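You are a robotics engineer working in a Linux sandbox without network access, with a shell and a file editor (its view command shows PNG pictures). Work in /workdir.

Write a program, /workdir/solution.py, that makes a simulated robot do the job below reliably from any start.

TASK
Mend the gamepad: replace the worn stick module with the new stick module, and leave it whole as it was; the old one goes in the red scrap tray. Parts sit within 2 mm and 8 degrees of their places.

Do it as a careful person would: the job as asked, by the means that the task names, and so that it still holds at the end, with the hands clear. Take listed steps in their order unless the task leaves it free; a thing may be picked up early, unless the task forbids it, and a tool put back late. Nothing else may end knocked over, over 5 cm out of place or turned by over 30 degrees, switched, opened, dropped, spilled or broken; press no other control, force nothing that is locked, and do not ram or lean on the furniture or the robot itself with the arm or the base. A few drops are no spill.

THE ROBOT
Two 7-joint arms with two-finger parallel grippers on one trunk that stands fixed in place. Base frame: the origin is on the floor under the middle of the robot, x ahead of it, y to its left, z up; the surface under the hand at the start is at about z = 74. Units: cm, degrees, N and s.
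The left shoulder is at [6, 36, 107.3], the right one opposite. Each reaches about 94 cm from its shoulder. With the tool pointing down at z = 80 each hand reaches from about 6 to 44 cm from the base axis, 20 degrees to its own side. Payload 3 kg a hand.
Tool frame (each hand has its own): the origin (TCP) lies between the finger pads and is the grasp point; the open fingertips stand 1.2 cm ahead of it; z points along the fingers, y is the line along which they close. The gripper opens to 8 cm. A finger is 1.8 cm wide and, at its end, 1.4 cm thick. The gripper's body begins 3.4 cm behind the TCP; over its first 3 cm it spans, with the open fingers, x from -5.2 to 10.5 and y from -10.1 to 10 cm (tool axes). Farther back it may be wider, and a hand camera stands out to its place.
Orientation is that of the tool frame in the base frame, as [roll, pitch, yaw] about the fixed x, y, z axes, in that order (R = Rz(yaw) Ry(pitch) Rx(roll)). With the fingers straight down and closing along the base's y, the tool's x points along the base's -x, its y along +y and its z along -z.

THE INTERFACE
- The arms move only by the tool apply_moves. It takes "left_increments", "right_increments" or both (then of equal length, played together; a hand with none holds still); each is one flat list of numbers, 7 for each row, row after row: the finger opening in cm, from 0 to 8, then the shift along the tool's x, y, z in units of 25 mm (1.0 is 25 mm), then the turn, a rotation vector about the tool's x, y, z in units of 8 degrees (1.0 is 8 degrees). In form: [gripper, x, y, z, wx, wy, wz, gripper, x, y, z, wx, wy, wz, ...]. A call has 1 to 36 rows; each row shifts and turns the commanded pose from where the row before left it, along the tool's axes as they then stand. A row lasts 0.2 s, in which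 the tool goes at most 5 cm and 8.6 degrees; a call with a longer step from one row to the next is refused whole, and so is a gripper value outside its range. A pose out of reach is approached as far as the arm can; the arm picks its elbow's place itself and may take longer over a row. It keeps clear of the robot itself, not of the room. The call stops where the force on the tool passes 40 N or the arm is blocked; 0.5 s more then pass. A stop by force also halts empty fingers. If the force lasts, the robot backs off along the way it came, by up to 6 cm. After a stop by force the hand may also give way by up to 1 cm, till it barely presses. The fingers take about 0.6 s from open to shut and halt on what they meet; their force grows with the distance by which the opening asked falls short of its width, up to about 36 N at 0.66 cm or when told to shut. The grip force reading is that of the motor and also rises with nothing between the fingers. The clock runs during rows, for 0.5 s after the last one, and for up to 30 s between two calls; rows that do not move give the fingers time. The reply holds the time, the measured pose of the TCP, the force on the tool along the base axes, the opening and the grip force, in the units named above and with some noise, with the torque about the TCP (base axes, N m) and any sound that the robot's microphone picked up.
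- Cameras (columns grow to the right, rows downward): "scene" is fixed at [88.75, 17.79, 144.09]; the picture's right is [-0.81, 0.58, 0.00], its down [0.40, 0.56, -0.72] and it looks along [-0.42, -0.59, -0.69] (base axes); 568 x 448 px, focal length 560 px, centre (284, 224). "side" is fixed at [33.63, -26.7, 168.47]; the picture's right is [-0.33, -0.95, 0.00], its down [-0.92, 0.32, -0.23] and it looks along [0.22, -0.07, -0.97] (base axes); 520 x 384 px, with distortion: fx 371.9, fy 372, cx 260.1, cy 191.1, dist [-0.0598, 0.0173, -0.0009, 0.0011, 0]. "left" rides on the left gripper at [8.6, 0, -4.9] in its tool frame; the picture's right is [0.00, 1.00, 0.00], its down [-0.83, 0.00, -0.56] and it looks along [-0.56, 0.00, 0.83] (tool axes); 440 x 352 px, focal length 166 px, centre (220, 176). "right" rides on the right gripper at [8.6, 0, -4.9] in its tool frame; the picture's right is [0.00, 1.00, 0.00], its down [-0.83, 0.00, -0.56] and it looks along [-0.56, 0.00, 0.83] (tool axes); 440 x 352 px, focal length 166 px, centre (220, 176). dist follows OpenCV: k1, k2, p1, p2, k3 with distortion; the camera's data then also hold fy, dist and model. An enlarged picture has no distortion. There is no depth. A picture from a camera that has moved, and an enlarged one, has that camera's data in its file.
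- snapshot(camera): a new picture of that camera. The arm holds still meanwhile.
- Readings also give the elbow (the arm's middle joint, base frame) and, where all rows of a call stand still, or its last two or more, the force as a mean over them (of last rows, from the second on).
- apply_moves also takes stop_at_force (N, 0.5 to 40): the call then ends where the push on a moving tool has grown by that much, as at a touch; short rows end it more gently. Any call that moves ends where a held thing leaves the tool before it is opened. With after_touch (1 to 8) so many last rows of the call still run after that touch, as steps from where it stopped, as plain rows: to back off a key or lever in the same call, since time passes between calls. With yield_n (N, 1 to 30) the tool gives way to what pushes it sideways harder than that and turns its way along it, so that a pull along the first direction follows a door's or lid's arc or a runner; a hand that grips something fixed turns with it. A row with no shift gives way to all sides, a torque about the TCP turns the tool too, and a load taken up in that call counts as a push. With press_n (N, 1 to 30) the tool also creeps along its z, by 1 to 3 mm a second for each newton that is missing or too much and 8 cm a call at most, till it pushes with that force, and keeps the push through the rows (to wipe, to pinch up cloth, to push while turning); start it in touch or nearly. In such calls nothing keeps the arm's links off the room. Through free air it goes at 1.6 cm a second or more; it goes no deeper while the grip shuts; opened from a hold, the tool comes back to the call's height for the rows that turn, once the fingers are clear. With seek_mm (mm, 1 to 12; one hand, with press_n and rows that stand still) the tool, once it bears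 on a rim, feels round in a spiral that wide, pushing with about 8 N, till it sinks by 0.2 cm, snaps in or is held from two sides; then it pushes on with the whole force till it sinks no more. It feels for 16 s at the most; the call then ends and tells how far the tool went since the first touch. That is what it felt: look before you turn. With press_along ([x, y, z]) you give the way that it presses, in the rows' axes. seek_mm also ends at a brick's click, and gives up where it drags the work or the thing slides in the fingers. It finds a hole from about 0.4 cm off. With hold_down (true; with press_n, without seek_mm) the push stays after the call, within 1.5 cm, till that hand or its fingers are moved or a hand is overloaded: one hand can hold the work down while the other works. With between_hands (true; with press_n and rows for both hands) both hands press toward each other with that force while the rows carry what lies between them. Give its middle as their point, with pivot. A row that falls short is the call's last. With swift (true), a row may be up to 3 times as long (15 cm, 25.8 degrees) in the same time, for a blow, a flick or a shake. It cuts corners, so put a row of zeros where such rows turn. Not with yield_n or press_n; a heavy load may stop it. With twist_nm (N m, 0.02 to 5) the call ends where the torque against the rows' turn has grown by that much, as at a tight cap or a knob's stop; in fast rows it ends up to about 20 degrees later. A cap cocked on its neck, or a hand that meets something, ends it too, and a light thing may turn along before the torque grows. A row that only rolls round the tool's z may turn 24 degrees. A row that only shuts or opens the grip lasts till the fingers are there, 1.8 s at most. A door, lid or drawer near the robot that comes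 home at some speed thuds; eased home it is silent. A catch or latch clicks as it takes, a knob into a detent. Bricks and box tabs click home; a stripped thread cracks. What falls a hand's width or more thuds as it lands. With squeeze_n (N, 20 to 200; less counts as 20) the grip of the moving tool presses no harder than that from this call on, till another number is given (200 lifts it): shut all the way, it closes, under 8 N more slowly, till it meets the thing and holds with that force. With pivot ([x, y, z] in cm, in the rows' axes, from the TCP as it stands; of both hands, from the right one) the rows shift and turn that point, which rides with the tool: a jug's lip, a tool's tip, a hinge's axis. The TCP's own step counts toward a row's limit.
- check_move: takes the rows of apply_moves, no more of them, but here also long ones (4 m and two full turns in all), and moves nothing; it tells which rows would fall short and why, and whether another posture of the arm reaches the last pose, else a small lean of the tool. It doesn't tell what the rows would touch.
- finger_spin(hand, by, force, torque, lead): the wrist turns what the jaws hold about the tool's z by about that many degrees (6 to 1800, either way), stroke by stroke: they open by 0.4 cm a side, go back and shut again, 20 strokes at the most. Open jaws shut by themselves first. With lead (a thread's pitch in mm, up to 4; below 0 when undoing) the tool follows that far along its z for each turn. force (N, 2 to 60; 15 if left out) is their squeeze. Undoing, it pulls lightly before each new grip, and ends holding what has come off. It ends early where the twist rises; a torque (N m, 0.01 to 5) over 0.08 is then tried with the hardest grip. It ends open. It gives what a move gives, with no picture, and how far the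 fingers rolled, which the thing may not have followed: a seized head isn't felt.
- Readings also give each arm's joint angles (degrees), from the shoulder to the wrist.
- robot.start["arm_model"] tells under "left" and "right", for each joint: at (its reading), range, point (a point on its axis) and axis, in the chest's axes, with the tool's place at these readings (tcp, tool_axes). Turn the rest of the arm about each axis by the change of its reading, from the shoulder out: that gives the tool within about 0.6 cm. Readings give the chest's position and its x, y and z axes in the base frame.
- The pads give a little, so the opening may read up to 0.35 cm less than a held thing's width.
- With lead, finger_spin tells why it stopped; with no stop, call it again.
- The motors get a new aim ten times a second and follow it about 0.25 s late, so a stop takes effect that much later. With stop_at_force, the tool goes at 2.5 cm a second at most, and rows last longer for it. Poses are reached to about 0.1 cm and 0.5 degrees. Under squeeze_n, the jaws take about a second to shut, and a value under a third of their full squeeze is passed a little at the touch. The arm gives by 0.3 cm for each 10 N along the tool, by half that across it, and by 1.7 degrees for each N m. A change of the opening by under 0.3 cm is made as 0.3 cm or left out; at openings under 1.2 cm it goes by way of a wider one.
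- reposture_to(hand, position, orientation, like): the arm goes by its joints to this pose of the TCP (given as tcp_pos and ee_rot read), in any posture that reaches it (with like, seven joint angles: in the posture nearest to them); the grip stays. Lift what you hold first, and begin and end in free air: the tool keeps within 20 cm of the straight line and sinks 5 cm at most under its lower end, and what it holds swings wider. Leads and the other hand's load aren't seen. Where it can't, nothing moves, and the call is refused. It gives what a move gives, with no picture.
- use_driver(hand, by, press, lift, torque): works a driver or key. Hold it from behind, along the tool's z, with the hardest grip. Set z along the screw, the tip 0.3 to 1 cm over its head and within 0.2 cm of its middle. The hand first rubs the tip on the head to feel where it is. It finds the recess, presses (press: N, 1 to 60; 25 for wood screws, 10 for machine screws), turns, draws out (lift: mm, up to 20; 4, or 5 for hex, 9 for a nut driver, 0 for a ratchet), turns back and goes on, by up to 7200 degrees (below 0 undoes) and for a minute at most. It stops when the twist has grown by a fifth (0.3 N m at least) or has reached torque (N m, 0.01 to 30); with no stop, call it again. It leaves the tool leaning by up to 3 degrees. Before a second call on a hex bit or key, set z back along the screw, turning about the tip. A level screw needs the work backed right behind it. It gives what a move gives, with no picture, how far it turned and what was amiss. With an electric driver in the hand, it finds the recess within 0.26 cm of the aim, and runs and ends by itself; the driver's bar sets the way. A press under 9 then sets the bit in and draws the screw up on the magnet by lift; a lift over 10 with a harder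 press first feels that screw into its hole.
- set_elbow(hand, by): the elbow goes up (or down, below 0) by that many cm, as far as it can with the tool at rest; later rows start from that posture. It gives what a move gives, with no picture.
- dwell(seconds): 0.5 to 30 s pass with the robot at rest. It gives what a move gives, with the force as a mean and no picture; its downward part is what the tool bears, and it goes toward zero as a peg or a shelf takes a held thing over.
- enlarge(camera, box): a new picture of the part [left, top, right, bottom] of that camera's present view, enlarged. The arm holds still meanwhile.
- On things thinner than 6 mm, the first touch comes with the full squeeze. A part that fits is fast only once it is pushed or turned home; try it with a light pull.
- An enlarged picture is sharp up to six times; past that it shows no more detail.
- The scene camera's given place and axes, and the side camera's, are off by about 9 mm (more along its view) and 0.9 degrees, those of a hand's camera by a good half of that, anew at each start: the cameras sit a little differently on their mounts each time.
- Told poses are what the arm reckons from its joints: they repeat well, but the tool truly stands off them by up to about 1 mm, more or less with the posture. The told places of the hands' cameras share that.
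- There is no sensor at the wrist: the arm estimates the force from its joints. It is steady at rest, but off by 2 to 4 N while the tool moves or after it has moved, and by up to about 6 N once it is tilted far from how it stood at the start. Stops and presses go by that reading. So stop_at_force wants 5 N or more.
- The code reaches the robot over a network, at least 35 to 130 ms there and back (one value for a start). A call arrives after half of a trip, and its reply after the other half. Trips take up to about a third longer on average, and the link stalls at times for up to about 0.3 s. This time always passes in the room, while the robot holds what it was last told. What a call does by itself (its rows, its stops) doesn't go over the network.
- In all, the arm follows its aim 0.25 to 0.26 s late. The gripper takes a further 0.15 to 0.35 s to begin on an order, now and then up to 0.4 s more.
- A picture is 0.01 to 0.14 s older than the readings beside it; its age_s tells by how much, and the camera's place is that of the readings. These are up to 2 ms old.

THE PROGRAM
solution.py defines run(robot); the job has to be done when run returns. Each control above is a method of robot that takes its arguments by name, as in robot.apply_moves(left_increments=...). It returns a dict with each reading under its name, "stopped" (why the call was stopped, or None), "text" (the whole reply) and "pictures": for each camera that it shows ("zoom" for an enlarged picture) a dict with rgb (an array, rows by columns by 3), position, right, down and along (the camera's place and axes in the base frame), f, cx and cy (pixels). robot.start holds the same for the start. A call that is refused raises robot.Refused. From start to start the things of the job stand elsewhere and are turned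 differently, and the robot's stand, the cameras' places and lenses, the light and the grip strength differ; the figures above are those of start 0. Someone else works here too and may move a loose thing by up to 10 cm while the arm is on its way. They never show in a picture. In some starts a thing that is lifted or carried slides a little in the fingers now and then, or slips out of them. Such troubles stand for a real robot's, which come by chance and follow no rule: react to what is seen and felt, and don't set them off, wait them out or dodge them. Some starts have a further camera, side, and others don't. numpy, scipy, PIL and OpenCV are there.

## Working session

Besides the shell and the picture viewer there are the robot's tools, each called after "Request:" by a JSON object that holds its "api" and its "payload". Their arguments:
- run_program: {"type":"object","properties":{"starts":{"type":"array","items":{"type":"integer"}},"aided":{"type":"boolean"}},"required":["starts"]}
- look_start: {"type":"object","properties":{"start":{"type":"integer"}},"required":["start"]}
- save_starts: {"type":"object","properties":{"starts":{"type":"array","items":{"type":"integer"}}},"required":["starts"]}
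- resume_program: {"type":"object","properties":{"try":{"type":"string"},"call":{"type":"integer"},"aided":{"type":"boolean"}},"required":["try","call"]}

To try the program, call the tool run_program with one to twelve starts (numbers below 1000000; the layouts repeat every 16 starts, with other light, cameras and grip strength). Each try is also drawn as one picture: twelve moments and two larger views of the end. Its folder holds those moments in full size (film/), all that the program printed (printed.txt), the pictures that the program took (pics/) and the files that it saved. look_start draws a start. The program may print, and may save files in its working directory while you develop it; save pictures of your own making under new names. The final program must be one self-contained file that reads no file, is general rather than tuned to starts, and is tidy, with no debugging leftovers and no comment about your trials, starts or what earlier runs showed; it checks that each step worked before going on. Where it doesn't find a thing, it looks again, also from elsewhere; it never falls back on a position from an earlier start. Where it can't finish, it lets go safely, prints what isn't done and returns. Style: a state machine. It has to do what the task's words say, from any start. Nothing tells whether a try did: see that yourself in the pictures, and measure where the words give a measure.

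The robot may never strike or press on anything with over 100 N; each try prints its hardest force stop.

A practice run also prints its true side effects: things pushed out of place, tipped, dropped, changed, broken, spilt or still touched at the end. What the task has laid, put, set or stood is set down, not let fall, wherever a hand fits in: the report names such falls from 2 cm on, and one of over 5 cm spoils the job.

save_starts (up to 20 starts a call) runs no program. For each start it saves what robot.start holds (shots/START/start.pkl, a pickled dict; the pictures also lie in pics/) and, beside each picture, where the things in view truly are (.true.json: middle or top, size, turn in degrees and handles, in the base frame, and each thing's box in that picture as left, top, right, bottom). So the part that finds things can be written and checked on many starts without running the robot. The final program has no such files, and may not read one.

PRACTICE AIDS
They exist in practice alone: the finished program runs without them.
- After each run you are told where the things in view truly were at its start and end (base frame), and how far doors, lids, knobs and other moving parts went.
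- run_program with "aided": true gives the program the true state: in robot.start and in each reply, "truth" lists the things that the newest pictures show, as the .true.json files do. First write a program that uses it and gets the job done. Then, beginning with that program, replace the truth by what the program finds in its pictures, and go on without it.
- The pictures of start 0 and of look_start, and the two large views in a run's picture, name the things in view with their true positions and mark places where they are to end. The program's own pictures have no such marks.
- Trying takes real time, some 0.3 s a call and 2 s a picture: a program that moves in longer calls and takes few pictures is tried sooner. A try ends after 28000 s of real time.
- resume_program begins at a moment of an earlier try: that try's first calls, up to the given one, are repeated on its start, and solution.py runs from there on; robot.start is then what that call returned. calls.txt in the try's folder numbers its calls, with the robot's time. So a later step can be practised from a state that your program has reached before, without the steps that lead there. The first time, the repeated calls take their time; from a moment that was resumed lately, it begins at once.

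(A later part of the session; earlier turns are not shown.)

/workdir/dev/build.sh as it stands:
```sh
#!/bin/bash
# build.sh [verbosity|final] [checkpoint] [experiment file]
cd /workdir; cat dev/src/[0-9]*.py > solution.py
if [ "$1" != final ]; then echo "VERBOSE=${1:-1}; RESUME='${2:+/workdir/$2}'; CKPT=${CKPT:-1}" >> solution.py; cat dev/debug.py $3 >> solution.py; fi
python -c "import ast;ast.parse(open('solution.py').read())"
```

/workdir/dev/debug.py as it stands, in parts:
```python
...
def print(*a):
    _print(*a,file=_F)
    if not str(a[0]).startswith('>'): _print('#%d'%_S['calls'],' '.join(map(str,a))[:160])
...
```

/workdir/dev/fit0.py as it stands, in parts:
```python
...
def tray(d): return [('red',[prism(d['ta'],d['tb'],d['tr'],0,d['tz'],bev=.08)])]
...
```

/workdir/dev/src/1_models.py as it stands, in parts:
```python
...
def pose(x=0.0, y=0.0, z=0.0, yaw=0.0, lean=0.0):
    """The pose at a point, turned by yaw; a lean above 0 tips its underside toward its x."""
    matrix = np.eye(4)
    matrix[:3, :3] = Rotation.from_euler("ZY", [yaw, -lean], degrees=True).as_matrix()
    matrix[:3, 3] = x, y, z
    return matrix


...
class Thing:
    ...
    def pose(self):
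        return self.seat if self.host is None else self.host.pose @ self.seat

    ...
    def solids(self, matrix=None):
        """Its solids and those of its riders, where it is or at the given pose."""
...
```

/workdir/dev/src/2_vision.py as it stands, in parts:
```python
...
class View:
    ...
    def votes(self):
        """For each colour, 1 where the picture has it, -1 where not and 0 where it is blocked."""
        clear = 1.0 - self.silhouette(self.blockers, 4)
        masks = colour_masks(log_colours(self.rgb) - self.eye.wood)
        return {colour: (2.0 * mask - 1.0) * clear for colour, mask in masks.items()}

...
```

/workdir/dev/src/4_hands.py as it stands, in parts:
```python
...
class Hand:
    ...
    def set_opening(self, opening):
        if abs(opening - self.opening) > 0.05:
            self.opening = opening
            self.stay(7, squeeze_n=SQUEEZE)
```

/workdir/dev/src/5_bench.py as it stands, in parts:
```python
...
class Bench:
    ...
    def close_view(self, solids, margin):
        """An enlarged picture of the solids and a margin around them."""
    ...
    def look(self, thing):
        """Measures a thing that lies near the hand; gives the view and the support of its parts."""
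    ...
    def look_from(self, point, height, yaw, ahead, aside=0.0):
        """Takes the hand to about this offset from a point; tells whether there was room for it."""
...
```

```bash
cd /workdir && ls runs/041_start47 | head -80 | tr '\n' ' '; echo; grep -n "" runs/041_start47/log.txt | sed -n '/fit faceplate #3/,$p' | cut -c1-260 | head -50; echo; sed -n 350,372p runs/041_start47/calls.txt | cut -c1-200
```

```text
calls.txt ck_019.pkl ck_044.pkl ck_048.pkl ck_064.pkl ck_070.pkl ck_087.pkl ck_096.pkl ck_103.pkl ck_119.pkl ck_128.pkl ck_134.pkl ck_159.pkl ck_168.pkl ck_173.pkl ck_201.pkl ck_210.pkl ck_217.pkl ck_222.pkl ck_227.pkl ck_254.pkl ck_263.pkl ck_270.pkl ck_284.pkl ck_301.pkl ck_307.pkl ck_321.pkl ck_328.pkl ck_329.pkl ck_338.pkl ck_344.pkl ck_358.pkl ck_363.pkl ck_365.pkl ck_389.pkl ck_410.pkl ck_439.pkl ck_460.pkl ck_481.pkl ck_502.pkl f001_gamepad.jpg f002_gamepad.jpg f003_gamepad.jpg f004_gamepad.jpg f005_gamepad.jpg f006_gamepad.jpg f007_gamepad.jpg f008_gamepad.jpg f009_gamepad.jpg f010_right_cap.jpg f011_right_cap.jpg f012_gamepad.jpg f013_left_cap.jpg f014_left_cap.jpg f015_gamepad.jpg f016_direction_disc.jpg f017_direction_disc.jpg f018_gamepad.jpg f019_faceplate.jpg f020_faceplate.jpg f021_faceplate.jpg f022_faceplate.jpg f023_faceplate.jpg f024_faceplate.jpg f025_gamepad.jpg f026_gamepad.jpg f027_scrap_tray.jpg f028_holder.jpg f029_gamepad.jpg f030_new_module.jpg f031_gamepad.jpg f032_faceplate.jpg f033_gamepad.jpg f034_faceplate.jpg f035_faceplate.jpg f036_faceplate.jpg f037_faceplate.jpg f038_faceplate.jpg f039_faceplate.jpg f040_faceplate.jpg 
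75:> fit faceplate #321 t508 elb 16
76:   f33 fit gamepad (53.20 -32.58 74.08 y-91.8 t0.0) d [-0.01 -0.01  0.  ] [ 0.  0. -0.] new m 1.00 gamep 1.00 old m 1.00 all 1.00 T[-0.  0.] y-92.0 t0 
77:   f34 HAND faceplate (53.31 -32.60 79.12 y-91.8 t0.2) d [ 0.03  0.02 -0.  ] [-0.  -0.2 -0. ] facep 0.45 all 0.45 T[-0.   0.1 -0.3] y-92.0 t2 
78:   f35 HAND faceplate (53.32 -32.60 78.80 y-91.9 t2.3) d [ 0.02  0.03 -0.32] [ 0.1 -2.3 -0.1] facep 0.88 all 0.88 T[-0.   0.1 -0. ] y-92.0 t2 
79:   f36 HAND faceplate (53.32 -32.59 78.80 y-91.9 t2.3) d [0.01 0.03 0.18] [ 0.1 -2.3 -0.1] facep 0.88 all 0.88 T[-0.   0.1 -0. ] y-92.0 t2 
80:   f37 HAND faceplate (53.32 -32.60 78.80 y-91.9 t2.3) d [-0.48  0.03 -0.12] [ 0.1 -2.3 -0.1] facep 0.88 all 0.88 T[-0.   0.1 -0. ] y-92.0 t2 
81:   f38 HAND faceplate (53.32 -32.59 78.80 y-91.9 t2.3) d [ 0.52  0.03 -0.12] [ 0.1 -2.3 -0.1] facep 0.88 all 0.88 T[-0.   0.1 -0. ] y-92.0 t2 
82:fit: the faceplate has shifted in the fingers
83:> recover faceplate #328 t515 elb 16
84:> park faceplate #329 t517 elb 16
85:   f39 HAND faceplate (53.30 -32.61 80.78 y-91.9 t2.3) d [-0. -0. -0.] [-0.1 -0.   0. ] facep 0.86 all 0.86 T[-0.   0.1 -0. ] y-92.0 t2 
86:   f40 fit faceplate (38.32 -23.63 74.08 y-92.1 t0.0) d [-0.   -0.01  0.  ] [ 0.   0.  -0.2] facep 0.99 all 0.99 T[-0.  0.] y-92.0 t0 
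87:> choose faceplate #338 t532 elb 16
88:> take_up faceplate #344 t540 elb 16
89:   f41 fit faceplate (38.32 -23.63 74.08 y-92.1 t0.0) d [-0.    0.01  0.  ] [ 0.  0. -0.] facep 0.93 all 0.93 T[-0.  0.] y-92.0 t0 
90:> fit faceplate #358 t560 elb 16
91:   f42 fit gamepad (53.21 -32.60 74.08 y-91.8 t0.0) d [0.02 0.01 0.  ] [0. 0. 0.] new m 0.97 gamep 1.00 old m 1.00 all 1.00 T[-0.  0.] y-92.0 t0 
92:fit: the faceplate is no longer in the fingers
93:LOST faceplate (53.24 -32.62 79.09 y-91.4 t0.2) pad (53.21 -32.60 74.08 y-91.8 t0.0)
94:> recover faceplate #363 t566 elb 16
95:> choose faceplate #365 t570 elb 16
96:   f43 fit gamepad (53.25 -32.62 74.08 y-91.8 t0.0) d [-0.01  0.18  0.  ] [ 0.   0.  -1.8] new m 0.32 gamep 0.52 old m 0.91 all 0.56 T[-0.1  0.1] y-92.0 t0 
97:   f44 fit faceplate (56.18 -32.58 74.08 y-59.3 t0.0) d [-0.04  0.13  0.  ] [0.  0.  0.7] facep 0.41 all 0.41 T[-0.1  0.4] y-61.0 t28 
98:   f45 fit faceplate (55.04 -30.38 74.08 y118.1 t0.0) d [-0.55 -0.08  0.  ] [ 0.   0.  -1.9] facep 0.47 all 0.47 T[ 1.1 -1.8] y-61.0 t28 
99:   f46 fit faceplate (56.18 -32.59 74.08 y-59.3 t0.0) d [-0.09  0.01  0.  ] [0.  0.  0.7] facep 0.38 all 0.38 T[-0.1  0.4] y-61.0 t28 
100:   f47 fit faceplate (55.97 -32.64 74.08 y-58.1 t0.0) d [ 0.06 -0.09  0.  ] [0.  0.  1.9] facep 0.46 all 0.46 T[0.1 0.4] y-61.0 t28 
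101:   f48 fit faceplate (52.83 -27.94 74.08 y156.5 t0.0) d [ 0.01 -0.22  0.  ] [0.  0.  0.5] facep 0.04 all 0.04 T[ 3.3 -4.3] y-61.0 t28 
102:   f49 fit faceplate (73.95 -45.06 74.08 y-92.8 t0.0) d [-0.32  0.36  0.  ] [ 0.   0.  -8.8] facep 0.36 all 0.36 T[-17.9  12.9] y-61.0 t28 
103:   f50 fit faceplate (55.19 -30.84 74.08 y118.1 t0.0) d [0.07 0.07 0.  ] [0.  0.  4.1] facep 0.48 all 0.48 T[ 0.9 -1.4] y-61.0 t28 
104:   f51 fit faceplate (79.80 -11.05 74.08 y-178.3 t0.0) d [-0.64 -0.16  0.  ] [0.  0.  1.7] facep 0.39 all 0.39 T[-23.7 -21.1] y-61.0 t28 
105:   f52 fit faceplate (75.50 -15.28 74.08 y87.1 t0.0) d [ 0.13 -0.54  0.  ] [ 0.   0.  -2.9] facep 0.34 all 0.34 T[-19.4 -16.9] y-61.0 t28 
106:choose: the faceplate is nowhere to be seen
107:> recover faceplate #389 t594 elb 16
108:> choose faceplate #389 t594 elb 16
109:   f53 fit gamepad (53.21 -32.66 74.08 y-91.7 t0.0) d [0.03 0.14 0.  ] [ 0.   0.  -1.7] new m 0.32 gamep 0.51 old m 0.91 all 0.55 T[-0.   0.1] y-92.0 t0 
110:   f54 fit faceplate (55.12 -30.60 74.08 y118.1 t0.0) d [-0.09 -0.06  0.  ] [0.  0.  4.1] facep 0.40 all 0.40 T[ 1.  -1.6] y-61.0 t28 
111:   f55 fit faceplate (56.14 -32.58 74.08 y-59.5 t0.0) d [-0.    0.05  0.  ] [0.  0.  0.5] facep 0.41 all 0.41 T[-0.   0.4] y-61.0 t28 
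112:   f56 fit faceplate (52.34 -29.38 74.08 y138.2 t0.0) d [0.25 0.45 0.  ] [0.  0.  0.2] facep 0.14 all 0.14 T[ 3.8 -2.8] y-61.0 t28 
113:   f57 fit faceplate (55.92 -32.57 74.08 y-58.3 t0.0) d [-0.03 -0.1   0.  ] [0.  0.  1.7] facep 0.46 all 0.46 T[0.2 0.4] y-61.0 t28 
114:   f58 fit faceplate (52.50 -27.96 74.08 y151.4 t0.0) d [0.28 0.03 0.  ] [0.  0.  1.4] facep 0.04 all 0.04 T[ 3.6 -4.2] y-61.0 t28 
115:   f59 fit faceplate (73.84 -45.52 74.08 y-92.9 t0.0) d [0.16 0.4  0.  ] [ 0.   0.  -8.9] facep 0.34 all 0.34 T[-17.7  13.3] y-61.0 t28 
116:   f60 fit faceplate (55.22 -30.84 74.08 y118.0 t0.0) d [-0.09  0.19  0.  ] [0. 0. 4.] facep 0.47 all 0.47 T[ 0.9 -1.4] y-61.0 t28 
117:   f61 fit faceplate (79.81 -11.00 74.08 y-178.1 t0.0) d [-0.66 -0.01  0.  ] [0.  0.  1.9] facep 0.38 all 0.38 T[-23.7 -21.2] y-61.0 t28 
118:   f62 fit faceplate (55.03 -30.48 74.08 y118.0 t0.0) d [-0.8  -0.32  0.  ] [ 0.  0. -2.] facep 0.44 all 0.44 T[ 1.1 -1.7] y-61.0 t28 
119:choose: the faceplate is nowhere to be seen
120:> recover faceplate #410 t614 elb 16
121:> choose faceplate #410 t614 elb 16
122:   f63 fit gamepad (53.23 -32.63 74.08 y-91.7 t0.0) d [-0.    0.16  0.  ] [ 0.   0.  -1.7] new m 0.32 gamep 0.51 old m 0.88 all 0.55 T[-0.   0.1] y-92.0 t0 
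123:   f64 fit gamepad (54.15 -52.06 74.08 y-0.0 t0.0) d [-0.12 -0.17  0.  ] [ 0.  0. -0.] gamep 0.00 all 0.00 T[-3.  21.6] y-92.0 t0 
124:   f65 fit gamepad (57.34 -51.90 74.08 y-0.1 t0.0) d [-0.07 -0.    0.  ] [ 0.   0.  -0.1] gamep 0.00 all 0.00 T[-6.1 21.4] y-92.0 t0 

350 549.0 s apply_moves
351 550.0 s apply_moves
352 551.0 s apply_moves
353 552.0 s apply_moves
354 553.0 s apply_moves
355 553.9 s apply_moves
356 556.1 s apply_moves
357 558.5 s apply_moves
358 560.1 s apply_moves
359 561.1 s apply_moves
360 563.3 s apply_moves
361 564.4 s dwell
362 564.5 s enlarge
363 566.4 s apply_moves
364 569.0 s apply_moves
365 570.4 s apply_moves
366 572.8 s apply_moves
367 574.0 s apply_moves
368 576.2 s apply_moves
369 577.7 s reposture_to
370 578.8 s dwell
371 578.9 s snapshot
372 579.6 s enlarge
```

```bash
cd /workdir && cat runs/043_start47/log.txt | cut -c1-240 | head -30; echo ......; cat runs/044_start47/log.txt | cut -c1-240 | head -30
```

```text
> recover faceplate #363 t566 elb 99
   #364 r [53.17, -33.03, 80.51] [179.8, 0.0, -91.3] F [-1.3, 1.9, 1.3] w 0.32 E [ 24 -36 135]  {} stopped in row 1 (right hand): the held thing left the tool
recover: the right hand was stopped in row 1 (right hand): the held thing left the tool; the commanded pose is now the measured one
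LOST faceplate (53.23 -32.64 77.90 y-91.4 t0.2) pad (53.21 -32.60 74.08 y-91.8 t0.0)
> recover faceplate #364 t567 elb 18
> park faceplate #365 t569 elb 18
   f43 HAND faceplate (53.24 -32.53 79.30 y-91.3 t0.2) d [-0.05 -0.    0.  ] [-0.   0.1  0.1] facep 0.13 all 0.13 T[ 2.1  0.  -2.4] y-71.0 t27 
   f44 HAND faceplate (53.29 -32.53 78.52 y-90.4 t4.0) d [-0.05  0.05 -0.78] [ 0.5 -4.   1.1] facep 0.14 all 0.14 T[ 2.  -0.  -1.6] y-71.0 t27 
   f45 HAND faceplate (53.24 -33.43 78.51 y-91.5 t12.4) d [ 0.86  0.02 -0.29] [  0.2 -12.4  -0.1] facep 0.17 all 0.17 T[ 2.1  0.8 -1.6] y-71.0 t27 
   f46 HAND faceplate (53.20 -33.37 78.79 y-91.2 t9.9) d [ 0.3  -0.02 -0.31] [-0.2 -9.9  0.3] facep 0.17 all 0.17 T[ 2.1  0.8 -1.9] y-71.0 t27 
   f47 HAND faceplate (53.27 -31.83 78.71 y-90.9 t2.6) d [-0.25  0.01 -0.39] [ 0.2 -2.6  0.6] facep 0.12 all 0.12 T[ 2.  -0.7 -1.8] y-71.0 t27 
   f48 fit faceplate (39.73 -23.45 74.08 y-136.7 t0.0) d [-0.12 -0.03  0.  ] [0. 0. 0.] facep 0.00 all 0.00 T[15.6 -9.1  2.8] y-71.0 t27 
   f49 fit faceplate (41.87 -21.04 74.08 y67.3 t0.0) d [ 0.79 -1.13  0.  ] [0.  0.  1.3] facep 0.00 all 0.00 T[ 13.4 -11.5   2.8] y-71.0 t27 
   f50 fit faceplate (74.64 -27.74 74.08 y103.1 t0.0) d [-0.27 -1.42  0.  ] [ 0.   0.  13.1] facep 0.14 all 0.14 T[-19.3  -4.8   2.8] y-71.0 t27 
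   f51 fit faceplate (74.80 -29.51 74.08 y87.3 t0.0) d [-0.3  -1.22  0.  ] [0.  0.  3.3] facep 0.34 all 0.34 T[-19.5  -3.    2.8] y-71.0 t27 
   f52 fit faceplate (75.78 -24.22 74.08 y78.7 t0.0) d [ 0.42 -1.71  0.  ] [0.  0.  0.7] facep 0.29 all 0.29 T[-20.5  -8.3   2.8] y-71.0 t27 
   f53 fit faceplate (75.13 -37.23 74.08 y-92.7 t0.0) d [-1.05  1.77  0.  ] [ 0.   0.  -2.7] facep 0.41 all 0.41 T[-19.8   4.7   2.8] y-71.0 t27 
   f54 fit faceplate (75.74 -23.90 74.08 y87.3 t0.0) d [-0.06 -1.53  0.  ] [0.  0.  3.3] facep 0.34 all 0.34 T[-20.4  -8.6   2.8] y-71.0 t27 
   f55 fit faceplate (75.18 -35.79 74.08 y87.3 t0.0) d [-0.51 -1.83  0.  ] [ 0.   0.  -2.7] facep 0.30 all 0.30 T[-19.9   3.3   2.8] y-71.0 t27 
park: the faceplate is not where it was
> recover faceplate #386 t590 elb 18
> choose faceplate #386 t590 elb 18
   f56 fit gamepad (52.57 -52.00 74.08 y-0.1 t0.0) d [0.03 0.1  0.  ] [ 0.   0.  -0.1] gamep 0.00 all 0.00 T[-1.4 21.5  1. ] y-92.0 t0 
   f57 fit gamepad (51.49 -52.19 74.08 y-0.3 t0.0) d [-0.11 -0.09  0.  ] [ 0.   0.  -0.3] gamep 0.00 all 0.00 T[-0.3 21.7  1. ] y-92.0 t0 
   f58 fit gamepad (56.19 -52.13 74.08 y0.3 t0.0) d [-0.08 -0.03  0.  ] [0.  0.  0.3] gamep 0.00 all 0.00 T[-5.  21.6  1. ] y-92.0 t0 
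   f59 fit faceplate (54.80 -30.99 74.08 y108.4 t0.0) d [-0.14 -0.07  0.  ] [0.  0.  0.4] facep 0.53 all 0.53 T[ 0.5 -1.5  2.8] y-71.0 t27 
   f60 fit faceplate (55.41 -32.84 74.08 y-71.7 t0.0) d [-0.48 -0.06  0.  ] [0.  0.  0.3] facep 0.58 all 0.58 T[-0.1  0.3  2.8] y-71.0 t27 
   f61 fit gamepad (22.74 -34.43 74.08 y-90.0 t0.0) d [-0.01  0.    0.  ] [0. 0. 0.] gamep 0.00 all 0.00 T[30.5  1.9  1. ] y-92.0 t0 
   f62 fit gamepad (22.73 -37.51 74.08 y-90.0 t0.0) d [ 0.08 -0.    0.  ] [0. 0. 0.] gamep 0.00 all 0.00 T[30.5  5.   1. ] y-92.0 t0 
   f63 fit gamepad (22.70 -31.52 74.08 y-90.0 t0.0) d [ 0.09 -0.04  0.  ] [0. 0. 0.] gamep 0.00 all 0.00 T[30.5 -1.   1. ] y-92.0 t0 
......
> recover faceplate #363 t566 elb 99
> park faceplate #365 t570 elb 18
   f43 HAND faceplate (53.20 -32.58 81.71 y-91.4 t0.2) d [ 0.   -0.05 -0.  ] [ 0.  -0.3  0. ] facep 0.86 all 0.86 T[-0.   0.1 -0. ] y-91.0 t0 
   f44 fit faceplate (38.20 -25.04 74.08 y-91.9 t0.0) d [0.01 0.03 0.  ] [0.  0.  0.1] facep 1.00 all 1.00 T[-0.   0.  -0.1] y-92.0 t0 
> choose faceplate #374 t585 elb 18
> take_up faceplate #381 t595 elb 18
   f45 fit faceplate (38.20 -25.05 74.08 y-92.0 t0.0) d [0.01 0.   0.  ] [ 0.   0.  -0.1] facep 0.93 all 0.93 T[-0.   0.  -0.1] y-92.0 t0 
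> fit faceplate #395 t616 elb 18
   f46 fit gamepad (53.21 -32.59 74.08 y-91.8 t0.0) d [-0.01 -0.01  0.  ] [0. 0. 0.] new m 1.00 gamep 1.00 old m 1.00 all 1.00 T[-0.  0.  1.] y-92.0 t0 
   f47 HAND faceplate (53.29 -32.55 79.10 y-91.5 t0.4) d [-0.01  0.05 -0.  ] [ 0.  -0.3  0. ] facep 0.89 all 0.89 T[-0.1  0.1 -0.1] y-91.0 t0 
   #410 r [53.22, -33.14, 77.74] [-180.0, 0.1, -92.2] F [-7.6, -0.6, 18.0] w 5.36 E [ 26 -35 133]  {'press_n': 18.0} 
   #411 r [53.2, -33.12, 77.67] [179.9, 0.0, -92.1] F [-14.4, -2.1, 31.8] w 5.36 E [ 26 -35 133]  {'press_n': 30.0} heard: snap
   f48 fit gamepad (53.27 -32.52 74.08 y-91.9 t0.0) d [-0.07  0.06  0.  ] [ 0.   0.  -0.1] facep 1.00 gamep 0.61 all 0.91 T[-0.1  0.1  1. ] y-92.0 t0 
> choose faceplate #416 t644 elb 18
> take_up direction disc #422 t653 elb 18
   f49 fit direction disc (61.84 -23.71 74.08 y-137.3 t0.0) d [ 0. -0.  0.] [0. 0. 0.] direc 0.90 all 0.90 T[-0.   0.  -0.1] y-137.0 t0 
> fit direction disc #436 t674 elb 18
   f50 fit gamepad (53.25 -32.55 74.08 y-91.9 t0.0) d [ 0.03 -0.02  0.  ] [ 0.  0. -0.] facep 1.00 gamep 1.00 all 1.00 T[-0.1  0.1  1. ] y-92.0 t0 
   f51 HAND direction disc (54.08 -27.70 78.67 y-92.1 t0.5) d [-0.01  0.02  0.  ] [ 0.   0.3 -0. ] direc 1.00 all 1.00 T[-0.1  0.  -0. ] y-92.0 t0 
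   #448 r [54.03, -27.79, 78.73] [179.7, -0.3, -92.4] F [-1.5, 1.1, -0.2] w 2.32 E [ 26 -36 133]  {} stopped in row 10 (right hand): TOUCH
   #449 r [54.04, -27.77, 78.6] [179.8, -0.3, -92.4] F [-8.6, -0.6, 18.7] w 2.32 E [ 26 -36 133]  {'press_n': 18.0} heard: snap
   f52 fit gamepad (53.27 -32.56 74.08 y-91.9 t0.0) d [0.01 0.02 0.  ] [0. 0. 0.] facep 1.00 direc 1.00 gamep 0.97 all 1.00 T[-0.1  0.1  1. ] y-92.0 t0 
> choose direction disc #454 t696 elb 17
> take_up left cap #461 t705 elb 17
   f53 fit left cap (51.24 -20.56 74.08 y-91.3 t0.0) d [ 0.01 -0.    0.  ] [0. 0. 0.] left  1.00 all 1.00 T[-0.   0.1 -0. ] y-91.0 t0 
> fit left cap #475 t726 elb 17
   f54 fit gamepad (53.25 -32.55 74.08 y-91.8 t0.0) d [-0.02 -0.03  0.  ] [0.  0.  0.1] facep 1.00 gamep 0.98 all 1.00 T[-0.   0.1  1. ] y-92.0 t0 
   f55 HAND left cap (52.42 -30.53 79.10 y-91.7 t0.8) d [-0.13 -0.03  0.  ] [-0.1  0.8 -0. ] left  1.00 all 1.00 T[-0.  -0.1 -0.1] y-65.0 t1 
   #484 r [52.39, -30.74, 79.16] [-179.9, -1.3, -91.6] F [-9.3, -1.3, 18.6] w 1.76 E [ 25 -34 134]  {'press_n': 18.0} heard: snap
   f56 fit gamepad (53.20 -32.62 74.08 y-91.6 t0.0) d [ 0.07 -0.05  0.  ] [0.  0.  0.2] facep 1.00 direc 1.00 gamep 0.97 left  1.00 all 0.99 T[0.  0.1 1. ] y-92.0 t0 
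```

```bash
cd /workdir && grep "^>" runs/041_start32/log.txt | tr '\n' ';' | cut -c1-2500; cat > dev/exp/e21.py <<'EOF'
def experiment(job):
    hand=job.right; t=job.tray
    hand.set_opening(8.0)
    job.look_from(t.pose[:3,3],11.0,20.0,-1.0)
    v=job.close_view(t.solids(),1.0)
    cv2.imwrite('tray.png',np.clip(v.rgb,0,255).astype('u1')[...,::-1])
    vo=v.votes()
    cv2.imwrite('votes.png',np.hstack([(vo[c]*127+128).astype('u1') for c in ('brown','red','dark','light')]))
    job.look_from(job.pad.pose[:3,3],11.0,70.0,-1.0)
    print(job.look(job.pad)[1].values())
EOF
```

```text
> survey  #3 t6 elb 99;> feel_table  #13 t17 elb 99;> calibrate  #19 t34 elb 21;> choose  #46 t70 elb 20;> move_pad right cap #50 t80 elb 20;> choose right cap #70 t108 elb 20;> take_off right cap #75 t114 elb 20;> park right cap #92 t139 elb 20;> choose right cap #101 t153 elb 20;> take_off left cap #108 t164 elb 20;> park left cap #125 t188 elb 20;> choose left cap #134 t201 elb 20;> take_off direction disc #141 t211 elb 20;> park direction disc #163 t253 elb 20;> choose direction disc #172 t266 elb 20;> take_off faceplate #178 t276 elb 20;> park faceplate #206 t325 elb 20;> choose faceplate #215 t339 elb 20;> tell_worn  #222 t350 elb 20;> choose  #226 t356 elb 20;> take_off worn module #231 t362 elb 20;> scrap worn module #254 t406 elb 20;> choose worn module #263 t419 elb 20;> take_up new module #269 t428 elb 20;> fit new module #278 t444 elb 20;> choose new module #296 t474 elb 20;> take_up faceplate #302 t483 elb 20;> fit faceplate #315 t503 elb 20;> choose faceplate #336 t534 elb 20;> take_up direction disc #343 t544 elb 20;> fit direction disc #353 t560 elb 20;> choose direction disc #371 t581 elb 20;> take_up left cap #377 t590 elb 20;> fit left cap #391 t611 elb 20;> choose left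 cap #409 t633 elb 20;> take_up right cap #415 t641 elb 20;> fit right cap #430 t664 elb 20;> choose right cap #445 t683 elb 20;> inspect  #451 t692 elb 20;
```

```bash
cd /workdir && dev/build.sh 1 runs/041_start32/ck_451.pkl dev/exp/e21.py
```

```text
(no output)
```

Request:
{"api": "resume_program", "payload": {"try": "041_start32", "call": 451, "aided": true}}

```text
start 32: the program ran to its end; ended at 702 s after 7 calls; force stops 0; side effects: none; picture: runs/045_start32/film.png
truly, at the start (base frame, cm): gamepad shell middle [48.5, -26.6, 75.9], turned -104.0 degrees; stick module middle [60.9, -18.2, 76.0], turned -112.0 degrees; faceplate middle [50.5, -27.1, 76.8], turned -104.0 degrees; thumb cap middle [50.0, -25.0, 78.1], turned -104.0 degrees; thumb cap middle [49.1, -28.7, 78.1], turned -104.0 degrees; direction disc middle [52.2, -22.6, 77.7], turned -104.0 degrees; red scrap tray top [65.8, -31.8, 74.4], turned 56.0 degrees; blue plug middle [52.4, -2.4, 74.6], turned -90.0 degrees; blue plug middle [52.4, 2.4, 74.6], turned -90.0 degrees; blue lead middle [41.2, 0.0, 74.3]; orange plug middle [52.4, 8.6, 74.5], turned -90.0 degrees; pink parts holder middle [60.9, -18.2, 74.5], turned -112.0 degrees; orange lead middle [41.2, 11.0, 74.3]; orange plug middle [52.4, 13.4, 74.5], turned -90.0 degrees; green plug middle [52.7, 19.6, 74.6], turned -90.0 degrees; green lead middle [41.2, 22.0, 74.3]
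truly, at the end (base frame, cm): gamepad shell middle [48.5, -27.9, 75.9], turned -105.0 degrees; stick module middle [50.1, -26.4, 76.8], turned -105.0 degrees; faceplate middle [50.4, -28.4, 76.8], turned -105.0 degrees; thumb cap middle [50.1, -26.4, 78.1], turned -105.0 degrees; thumb cap middle [49.1, -30.0, 78.1], turned -105.0 degrees; direction disc middle [52.3, -23.9, 77.7], turned -106.0 degrees; worn stick module middle [65.9, -31.8, 75.8], turned -165.0 degrees; red scrap tray top [65.8, -31.8, 74.4], turned 56.0 degrees; pink parts holder middle [60.9, -18.2, 74.5], turned -112.0 degrees; red scrap tray middle [65.8, -31.8, 75.0], turned -124.0 degrees; blue plug middle [52.4, -2.4, 74.6], turned -90.0 degrees; blue lead middle [41.2, 0.0, 74.3]; blue plug middle [52.4, 2.4, 74.6], turned -90.0 degrees; gamepad leaflet middle [84.6, -31.9, 87.3], turned -94.0 degrees; lens brush middle [42.0, 44.0, 78.4], turned -90.0 degrees; green lead middle [41.2, 22.0, 74.3]
#458 dict_values([np.float64(0.7121212121212122), np.float64(1.0), np.float64(1.0), np.float64(1.0), np.float64(1.0), np.float64(0.9511568123393316)])
```

```bash
cd /workdir && python - <<'EOF'
import cv2,numpy as np
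a=cv2.imread('runs/045_start32/tray.png'); b=cv2.imread('runs/045_start32/votes.png')
cv2.imwrite('dev/o.png',np.hstack([a,cv2.resize(np.vstack([b[:,:880],b[:,880:]]),(440,352))]))
EOF
```

```text
(no output)
```

View /workdir/dev/o.png

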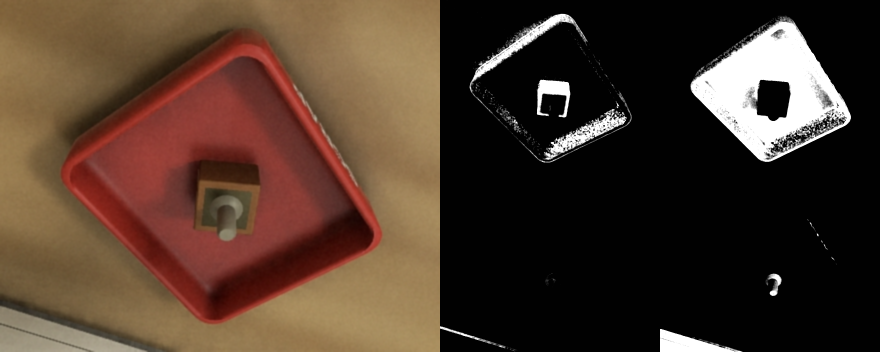

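```bash
cd /workdir && cat dev/ck.py; python - <<'EOF'
import cv2,numpy as np,glob
a=cv2.imread('runs/045_start32/tray.png')[...,::-1].astype('f')
def lc(rgb):
    r,g,b=np.moveaxis(np.log(rgb+6),-1,0); return np.stack([r-g,b-g,g],-1)
L=lc(a); w=L[20:60,20:80].mean((0,1))
for n,(x,y) in dict(side=(225,170),rim=(225,184),rim2=(198,210),inner=(208,205),floor=(200,110),floorsh=(290,170),wallin=(310,268),wallin2=(350,240),wallout=(140,95),wallout2=(170,72),shadow=(185,185),stick=(228,232),wsh=(50,165)).items(): print(n,(L[y-1:y+2,x-1:x+2].mean((0,1))-w).round(2))
EOF
```

```text
import glob,os,sys
os.chdir('/workdir')
src=''.join(open(f).read() for f in sorted(glob.glob('dev/src/[0-9]*.py')))
os.makedirs('/tmp/ckw',exist_ok=True); os.chdir('/tmp/ckw')
exec(src+"VERBOSE=0; RESUME=''; CKPT=0\n"+open('/workdir/dev/debug.py').read().replace("_sys.modules[Job.__module__]=m","_sys.modules[Job.__module__]=m; _sys.modules['solution']=m"))
os.chdir('/workdir'); print=_print
import pickle as pk,gzip
class FakeRobot:
    start=pk.load(open('shots/0/start.pkl','rb'))
def load(path):
    class U(pk.Unpickler):
        def persistent_load(s,k): return FakeRobot if k=='robot' else [] if k=='empty' else dict(FakeRobot.start) if k=='readings' else _CONST[k]
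        def find_class(s,m,n): return globals()[n] if n in ('Job','Link','Hand','Eye','Room','Thing','Part','Solid','Grasp','View') else super().find_class(m,n)
    return U(gzip.open(path,'rb')).load()[0]
def draw(job,marks=(),k=8):
    h=np.minimum(job.room.height,28); im=np.zeros((*h.shape,3),'u1'); im[:]=(255-h*7)[...,None]; im[job.room.bare>0]=(200,235,255)
    im=cv2.resize(im,None,fx=k*CELL,fy=k*CELL,interpolation=cv2.INTER_NEAREST)
    def px(p): p=np.atleast_2d(p); return np.c_[(p[:,1]-GRID_Y[0])*k,(p[:,0]-GRID_X[0])*k].astype(np.int32)
    for t in job.lying():
        for s in t.solids(): cv2.polylines(im,[px(s.points[:32])],True,(0,0,0),1)
    for p,c in marks: cv2.circle(im,tuple(int(v) for v in px(p)[0]),2,c,-1)
    for x in range(20,100,10): cv2.line(im,(0,int((x-GRID_X[0])*k)),(12,int((x-GRID_X[0])*k)),(0,0,255))
    im=im[::-1,::-1][int(10*k):int(83*k),int(20*k):int(100*k)].copy()
    return im
side [ 0.39 -0.23 -1.18]
rim [ 0.15 -0.03 -0.16]
rim2 [ 0.14 -0.03 -0.3 ]
inner [-0.11  0.07 -0.48]
floor [ 0.58  0.31 -0.45]
floorsh [ 0.5   0.31 -0.48]
wallin [ 1.05  0.05 -1.51]
wallin2 [ 1.08  0.04 -1.75]
wallout [ 0.28  0.06 -0.76]
wallout2 [ 0.2  -0.06 -0.99]
shadow [ 0.36  0.32 -0.73]
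stick [-0.18  0.24  0.29]
wsh [-0.02  0.04 -0.14]
```

```bash
cd /workdir && python - <<'EOF'
import re,glob,collections,numpy as np
d=collections.defaultdict(list); own=collections.defaultdict(list)
for f in glob.glob('runs/03[89]*/log.txt')+glob.glob('runs/041*/log.txt'):
    for l in open(f):
        m=re.match(r'\s+f\d+ (fit|HAND) (.*?) \(.*\] \[.*?\] (.*)all ([\d.]+) T\[(.*?)\] y\S+ t(\d+)',l)
        if m:
            e=np.array(m[5].split(),float)
            good=np.hypot(*e[:2])<0.45 and int(m[6])<5
            d[m[1],m[2],good].append(float(m[4]))
            if good and m[2] in('gamepad','holder'):
                for n,s in re.findall(r'(\S.{4}) ([\d.]{4})',m[3]): own[m[2],n].append(float(s))
for k in sorted(d): v=np.sort(d[k]); print(k,len(v),v[:7] if k[2] else v[-7:])
for k in sorted(own): v=np.sort(own[k]); print(k,len(v),v[:12])
EOF
```

```text
('HAND', 'direction disc', np.False_) 3 [0.27 0.6  0.84]
('HAND', 'direction disc', True) 68 [0.45 0.59 0.6  0.61 0.61 0.61 0.65]
('HAND', 'faceplate', np.False_) 4 [0.35 0.55 0.59 0.61]
('HAND', 'faceplate', True) 159 [0.38 0.4  0.43 0.45 0.48 0.55 0.56]
('HAND', 'left cap', True) 47 [0.97 0.97 0.97 0.97 0.99 0.99 0.99]
('HAND', 'new module', True) 41 [0.77 0.81 0.81 0.81 0.82 0.84 0.84]
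('HAND', 'right cap', np.False_) 2 [0.08 0.83]
('HAND', 'right cap', True) 91 [0.54 0.56 0.57 0.57 0.57 0.57 0.57]
('fit', 'direction disc', np.False_) 7 [0.   0.   0.   0.   0.   0.21 0.98]
('fit', 'direction disc', True) 48 [0.65 0.74 0.82 0.86 0.86 0.87 0.88]
('fit', 'faceplate', np.False_) 82 [0.52 0.65 0.66 0.67 0.69 0.7  0.76]
('fit', 'faceplate', True) 74 [0.46 0.47 0.47 0.49 0.5  0.5  0.51]
('fit', 'gamepad', np.False_) 20 [0.98 0.98 0.99 0.99 0.99 0.99 0.99]
('fit', 'gamepad', True) 621 [0.49 0.53 0.55 0.55 0.55 0.55 0.56]
('fit', 'holder', np.False_) 1 [0.8]
('fit', 'holder', True) 25 [0.87 0.88 0.89 0.89 0.89 0.89 0.9 ]
('fit', 'left cap', True) 47 [1. 1. 1. 1. 1. 1. 1.]
('fit', 'new module', np.False_) 63 [0.29 0.29 0.33 0.33 0.36 0.36 0.37]
('fit', 'new module', True) 18 [1. 1. 1. 1. 1. 1. 1.]
('fit', 'right cap', np.False_) 9 [0. 0. 0. 0. 0. 0. 0.]
('fit', 'right cap', True) 54 [1. 1. 1. 1. 1. 1. 1.]
('fit', 'scrap tray', np.False_) 21 [0.   0.   0.09 0.12 0.25 0.45 0.47]
('fit', 'scrap tray', True) 45 [0.47 0.5  0.5  0.51 0.51 0.52 0.52]
('fit', 'worn module', np.False_) 65 [0.26 0.26 0.26 0.27 0.28 0.28 0.29]
('fit', 'worn module', True) 2 [0.75 0.94]
('gamepad', 'direc') 379 [0.62 0.65 0.66 0.67 0.7  0.72 0.72 0.73 0.73 0.8  0.8  0.81]
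('gamepad', 'facep') 489 [0.78 0.78 0.83 0.84 0.85 0.86 0.88 0.88 0.88 0.89 0.91 0.92]
('gamepad', 'gamep') 621 [0.27 0.3  0.3  0.31 0.31 0.33 0.33 0.35 0.36 0.36 0.37 0.38]
('gamepad', 'left ') 339 [0.63 0.72 0.83 0.85 0.86 0.86 0.87 0.88 0.88 0.88 0.89 0.89]
('gamepad', 'new m') 56 [0.26 0.3  0.32 0.32 0.32 0.32 0.32 0.32 0.56 0.57 0.6  0.6 ]
('gamepad', 'old m') 158 [0. 0. 0. 0. 0. 0. 0. 0. 0. 0. 0. 0.]
('gamepad', 'right') 271 [0.77 0.84 0.85 0.87 0.88 0.88 0.88 0.9  0.9  0.92 0.92 0.92]
('gamepad', 'worn ') 26 [0.24 0.3  0.32 0.37 0.38 0.39 0.39 0.4  0.41 0.42 0.42 0.42]
('holder', 'holde') 25 [0.93 0.96 0.96 0.96 0.96 0.96 0.97 0.97 0.97 0.97 0.97 0.98]
('holder', 'new m') 25 [0.71 0.8  0.81 0.82 0.82 0.83 0.83 0.83 0.83 0.83 0.83 0.83]
```

```bash
cd /workdir && python - <<'EOF'
import re,glob,collections,numpy as np
for f in sorted(glob.glob('runs/03[89]*/log.txt')+glob.glob('runs/041*/log.txt')):
    n=0
    for l in open(f):
        m=re.match(r'\s+f\d+ (fit) (.*?) \(.*\] \[.*?\] (.*)all ([\d.]+) T\[(.*?)\] y\S+ t(\d+)',l)
        if m and '47' not in f:
            e=np.array(m[5].split(),float); s=float(m[4])
            good=np.hypot(*e[:2])<0.45 and int(m[6])<5
            if (good and s<0.75 and m[2]!='scrap tray') or (not good and s>0.5 and m[2]!='gamepad'):
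                n+=1
                if n<5: print(f[5:16],l.strip()[:170])
EOF
```

```text
038_start3/ f25 fit gamepad (60.18 -36.15 74.01 y-91.1 t0.0) d [-0.02  0.01  0.  ] [ 0.   0.  -0.4] gamep 0.92 old m 0.83 old m 0.04 all 0.74 T[0. 0.] y-91.0 t0
038_start5/ f26 fit gamepad (52.47 -40.69 74.00 y-105.7 t0.0) d [ 0.06 -0.04  0.  ] [0. 0. 0.] gamep 0.89 old m 0.54 worn  0.42 all 0.73 T[ 0.1 -0.1] y-105.0 t0
039_start11 f25 fit gamepad (54.85 -31.33 74.02 y-92.0 t0.0) d [ 0.04 -0.03  0.  ] [ 0.   0.  -0.1] old m 0.86 old m 0.00 gamep 0.80 all 0.67 T[-0.1  0.1] y-92.0 t0
039_start13 f15 fit direction disc (57.60 -36.93 74.04 y-98.3 t0.0) d [ 0.03 -0.01  0.  ] [0. 0. 0.] direc 0.74 all 0.74 T[-0.  0.] y-98.0 t0
039_start14 f26 fit gamepad (54.74 -38.93 74.04 y-105.9 t0.0) d [ 0.1  -0.03  0.  ] [ 0.   0.  -0.1] old m 0.71 worn  0.45 gamep 0.83 all 0.74 T[ 0.1 -0. ] y-105.0 t0
039_start8/ f27 fit gamepad (62.84 -32.90 74.04 y-86.5 t0.0) d [0.01 0.05 0.  ] [ 0.   0.  -0.7] old m 0.86 old m 0.00 gamep 0.91 all 0.74 T[0.1 0. ] y-86.0 t0
039_start9/ f24 fit direction disc (58.74 -40.42 74.04 y-150.5 t0.0) d [-0.04  0.12  0.  ] [0. 0. 0.] direc 0.98 all 0.98 T[ 0.2 -0.6] y-153.0 t0
039_start9/ f31 fit faceplate (30.93 4.52 74.04 y-103.6 t0.0) d [-0.35 -0.21  0.  ] [0.  0.  2.5] facep 0.47 all 0.47 T[ 0.2 -0.3] y-107.0 t0
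039_start9/ f32 fit faceplate (30.93 4.52 74.04 y-103.6 t0.0) d [0.05 0.05 0.  ] [ 0.   0.  -1.6] facep 0.47 all 0.47 T[ 0.2 -0.3] y-107.0 t0
039_start9/ f33 fit faceplate (30.94 4.52 74.04 y-103.8 t0.0) d [-0.01 -0.11  0.  ] [ 0.   0.  -1.8] facep 0.49 all 0.49 T[ 0.2 -0.3] y-107.0 t0
041_start34 f20 fit gamepad (62.18 -32.57 74.06 y-107.4 t0.0) d [0.   0.13 0.  ] [0.  0.  0.1] worn  0.30 gamep 0.85 old m 0.55 all 0.69 T[-0.1  0.1] y-109.0 t0
041_start35 f26 fit gamepad (57.32 -36.11 74.06 y-99.9 t0.0) d [ 0.04 -0.03  0.  ] [ 0.  0. -0.] worn  0.24 gamep 0.85 old m 0.69 all 0.71 T[-0. -0.] y-100.0 t0
041_start37 f35 fit gamepad (51.18 -40.70 74.03 y-92.6 t0.0) d [0.04 0.03 0.  ] [ 0.   0.  -0.4] old m 0.00 gamep 0.90 old m 0.81 all 0.71 T[-0.1 -0.1] y-92.0 t0
041_start41 f17 fit direction disc (53.37 -28.78 74.05 y-92.1 t0.0) d [ 0.02 -0.01  0.  ] [0. 0. 0.] direc 0.65 all 0.65 T[ 0. -0.] y-92.0 t0
041_start42 f25 fit gamepad (62.39 -33.12 74.08 y-92.3 t0.0) d [0.06 0.09 0.  ] [ 0.   0.  -0.3] old m 0.04 gamep 0.88 old m 0.87 all 0.72 T[-0.1  0. ] y-93.0 t0
041_start43 f33 fit gamepad (56.35 -31.47 74.01 y-92.5 t0.0) d [ 0.06 -0.04  0.  ] [ 0.   0.  -0.1] old m 0.00 gamep 0.83 old m 0.82 all 0.69 T[ 0.1 -0.1] y-92.0 t0
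041_start44 f30 fit gamepad (55.28 -28.81 74.03 y-92.2 t0.0) d [-0.   -0.01  0.  ] [0. 0. 0.] worn  0.44 gamep 0.83 old m 0.73 all 0.74 T[0. 0.] y-92.0 t0
```

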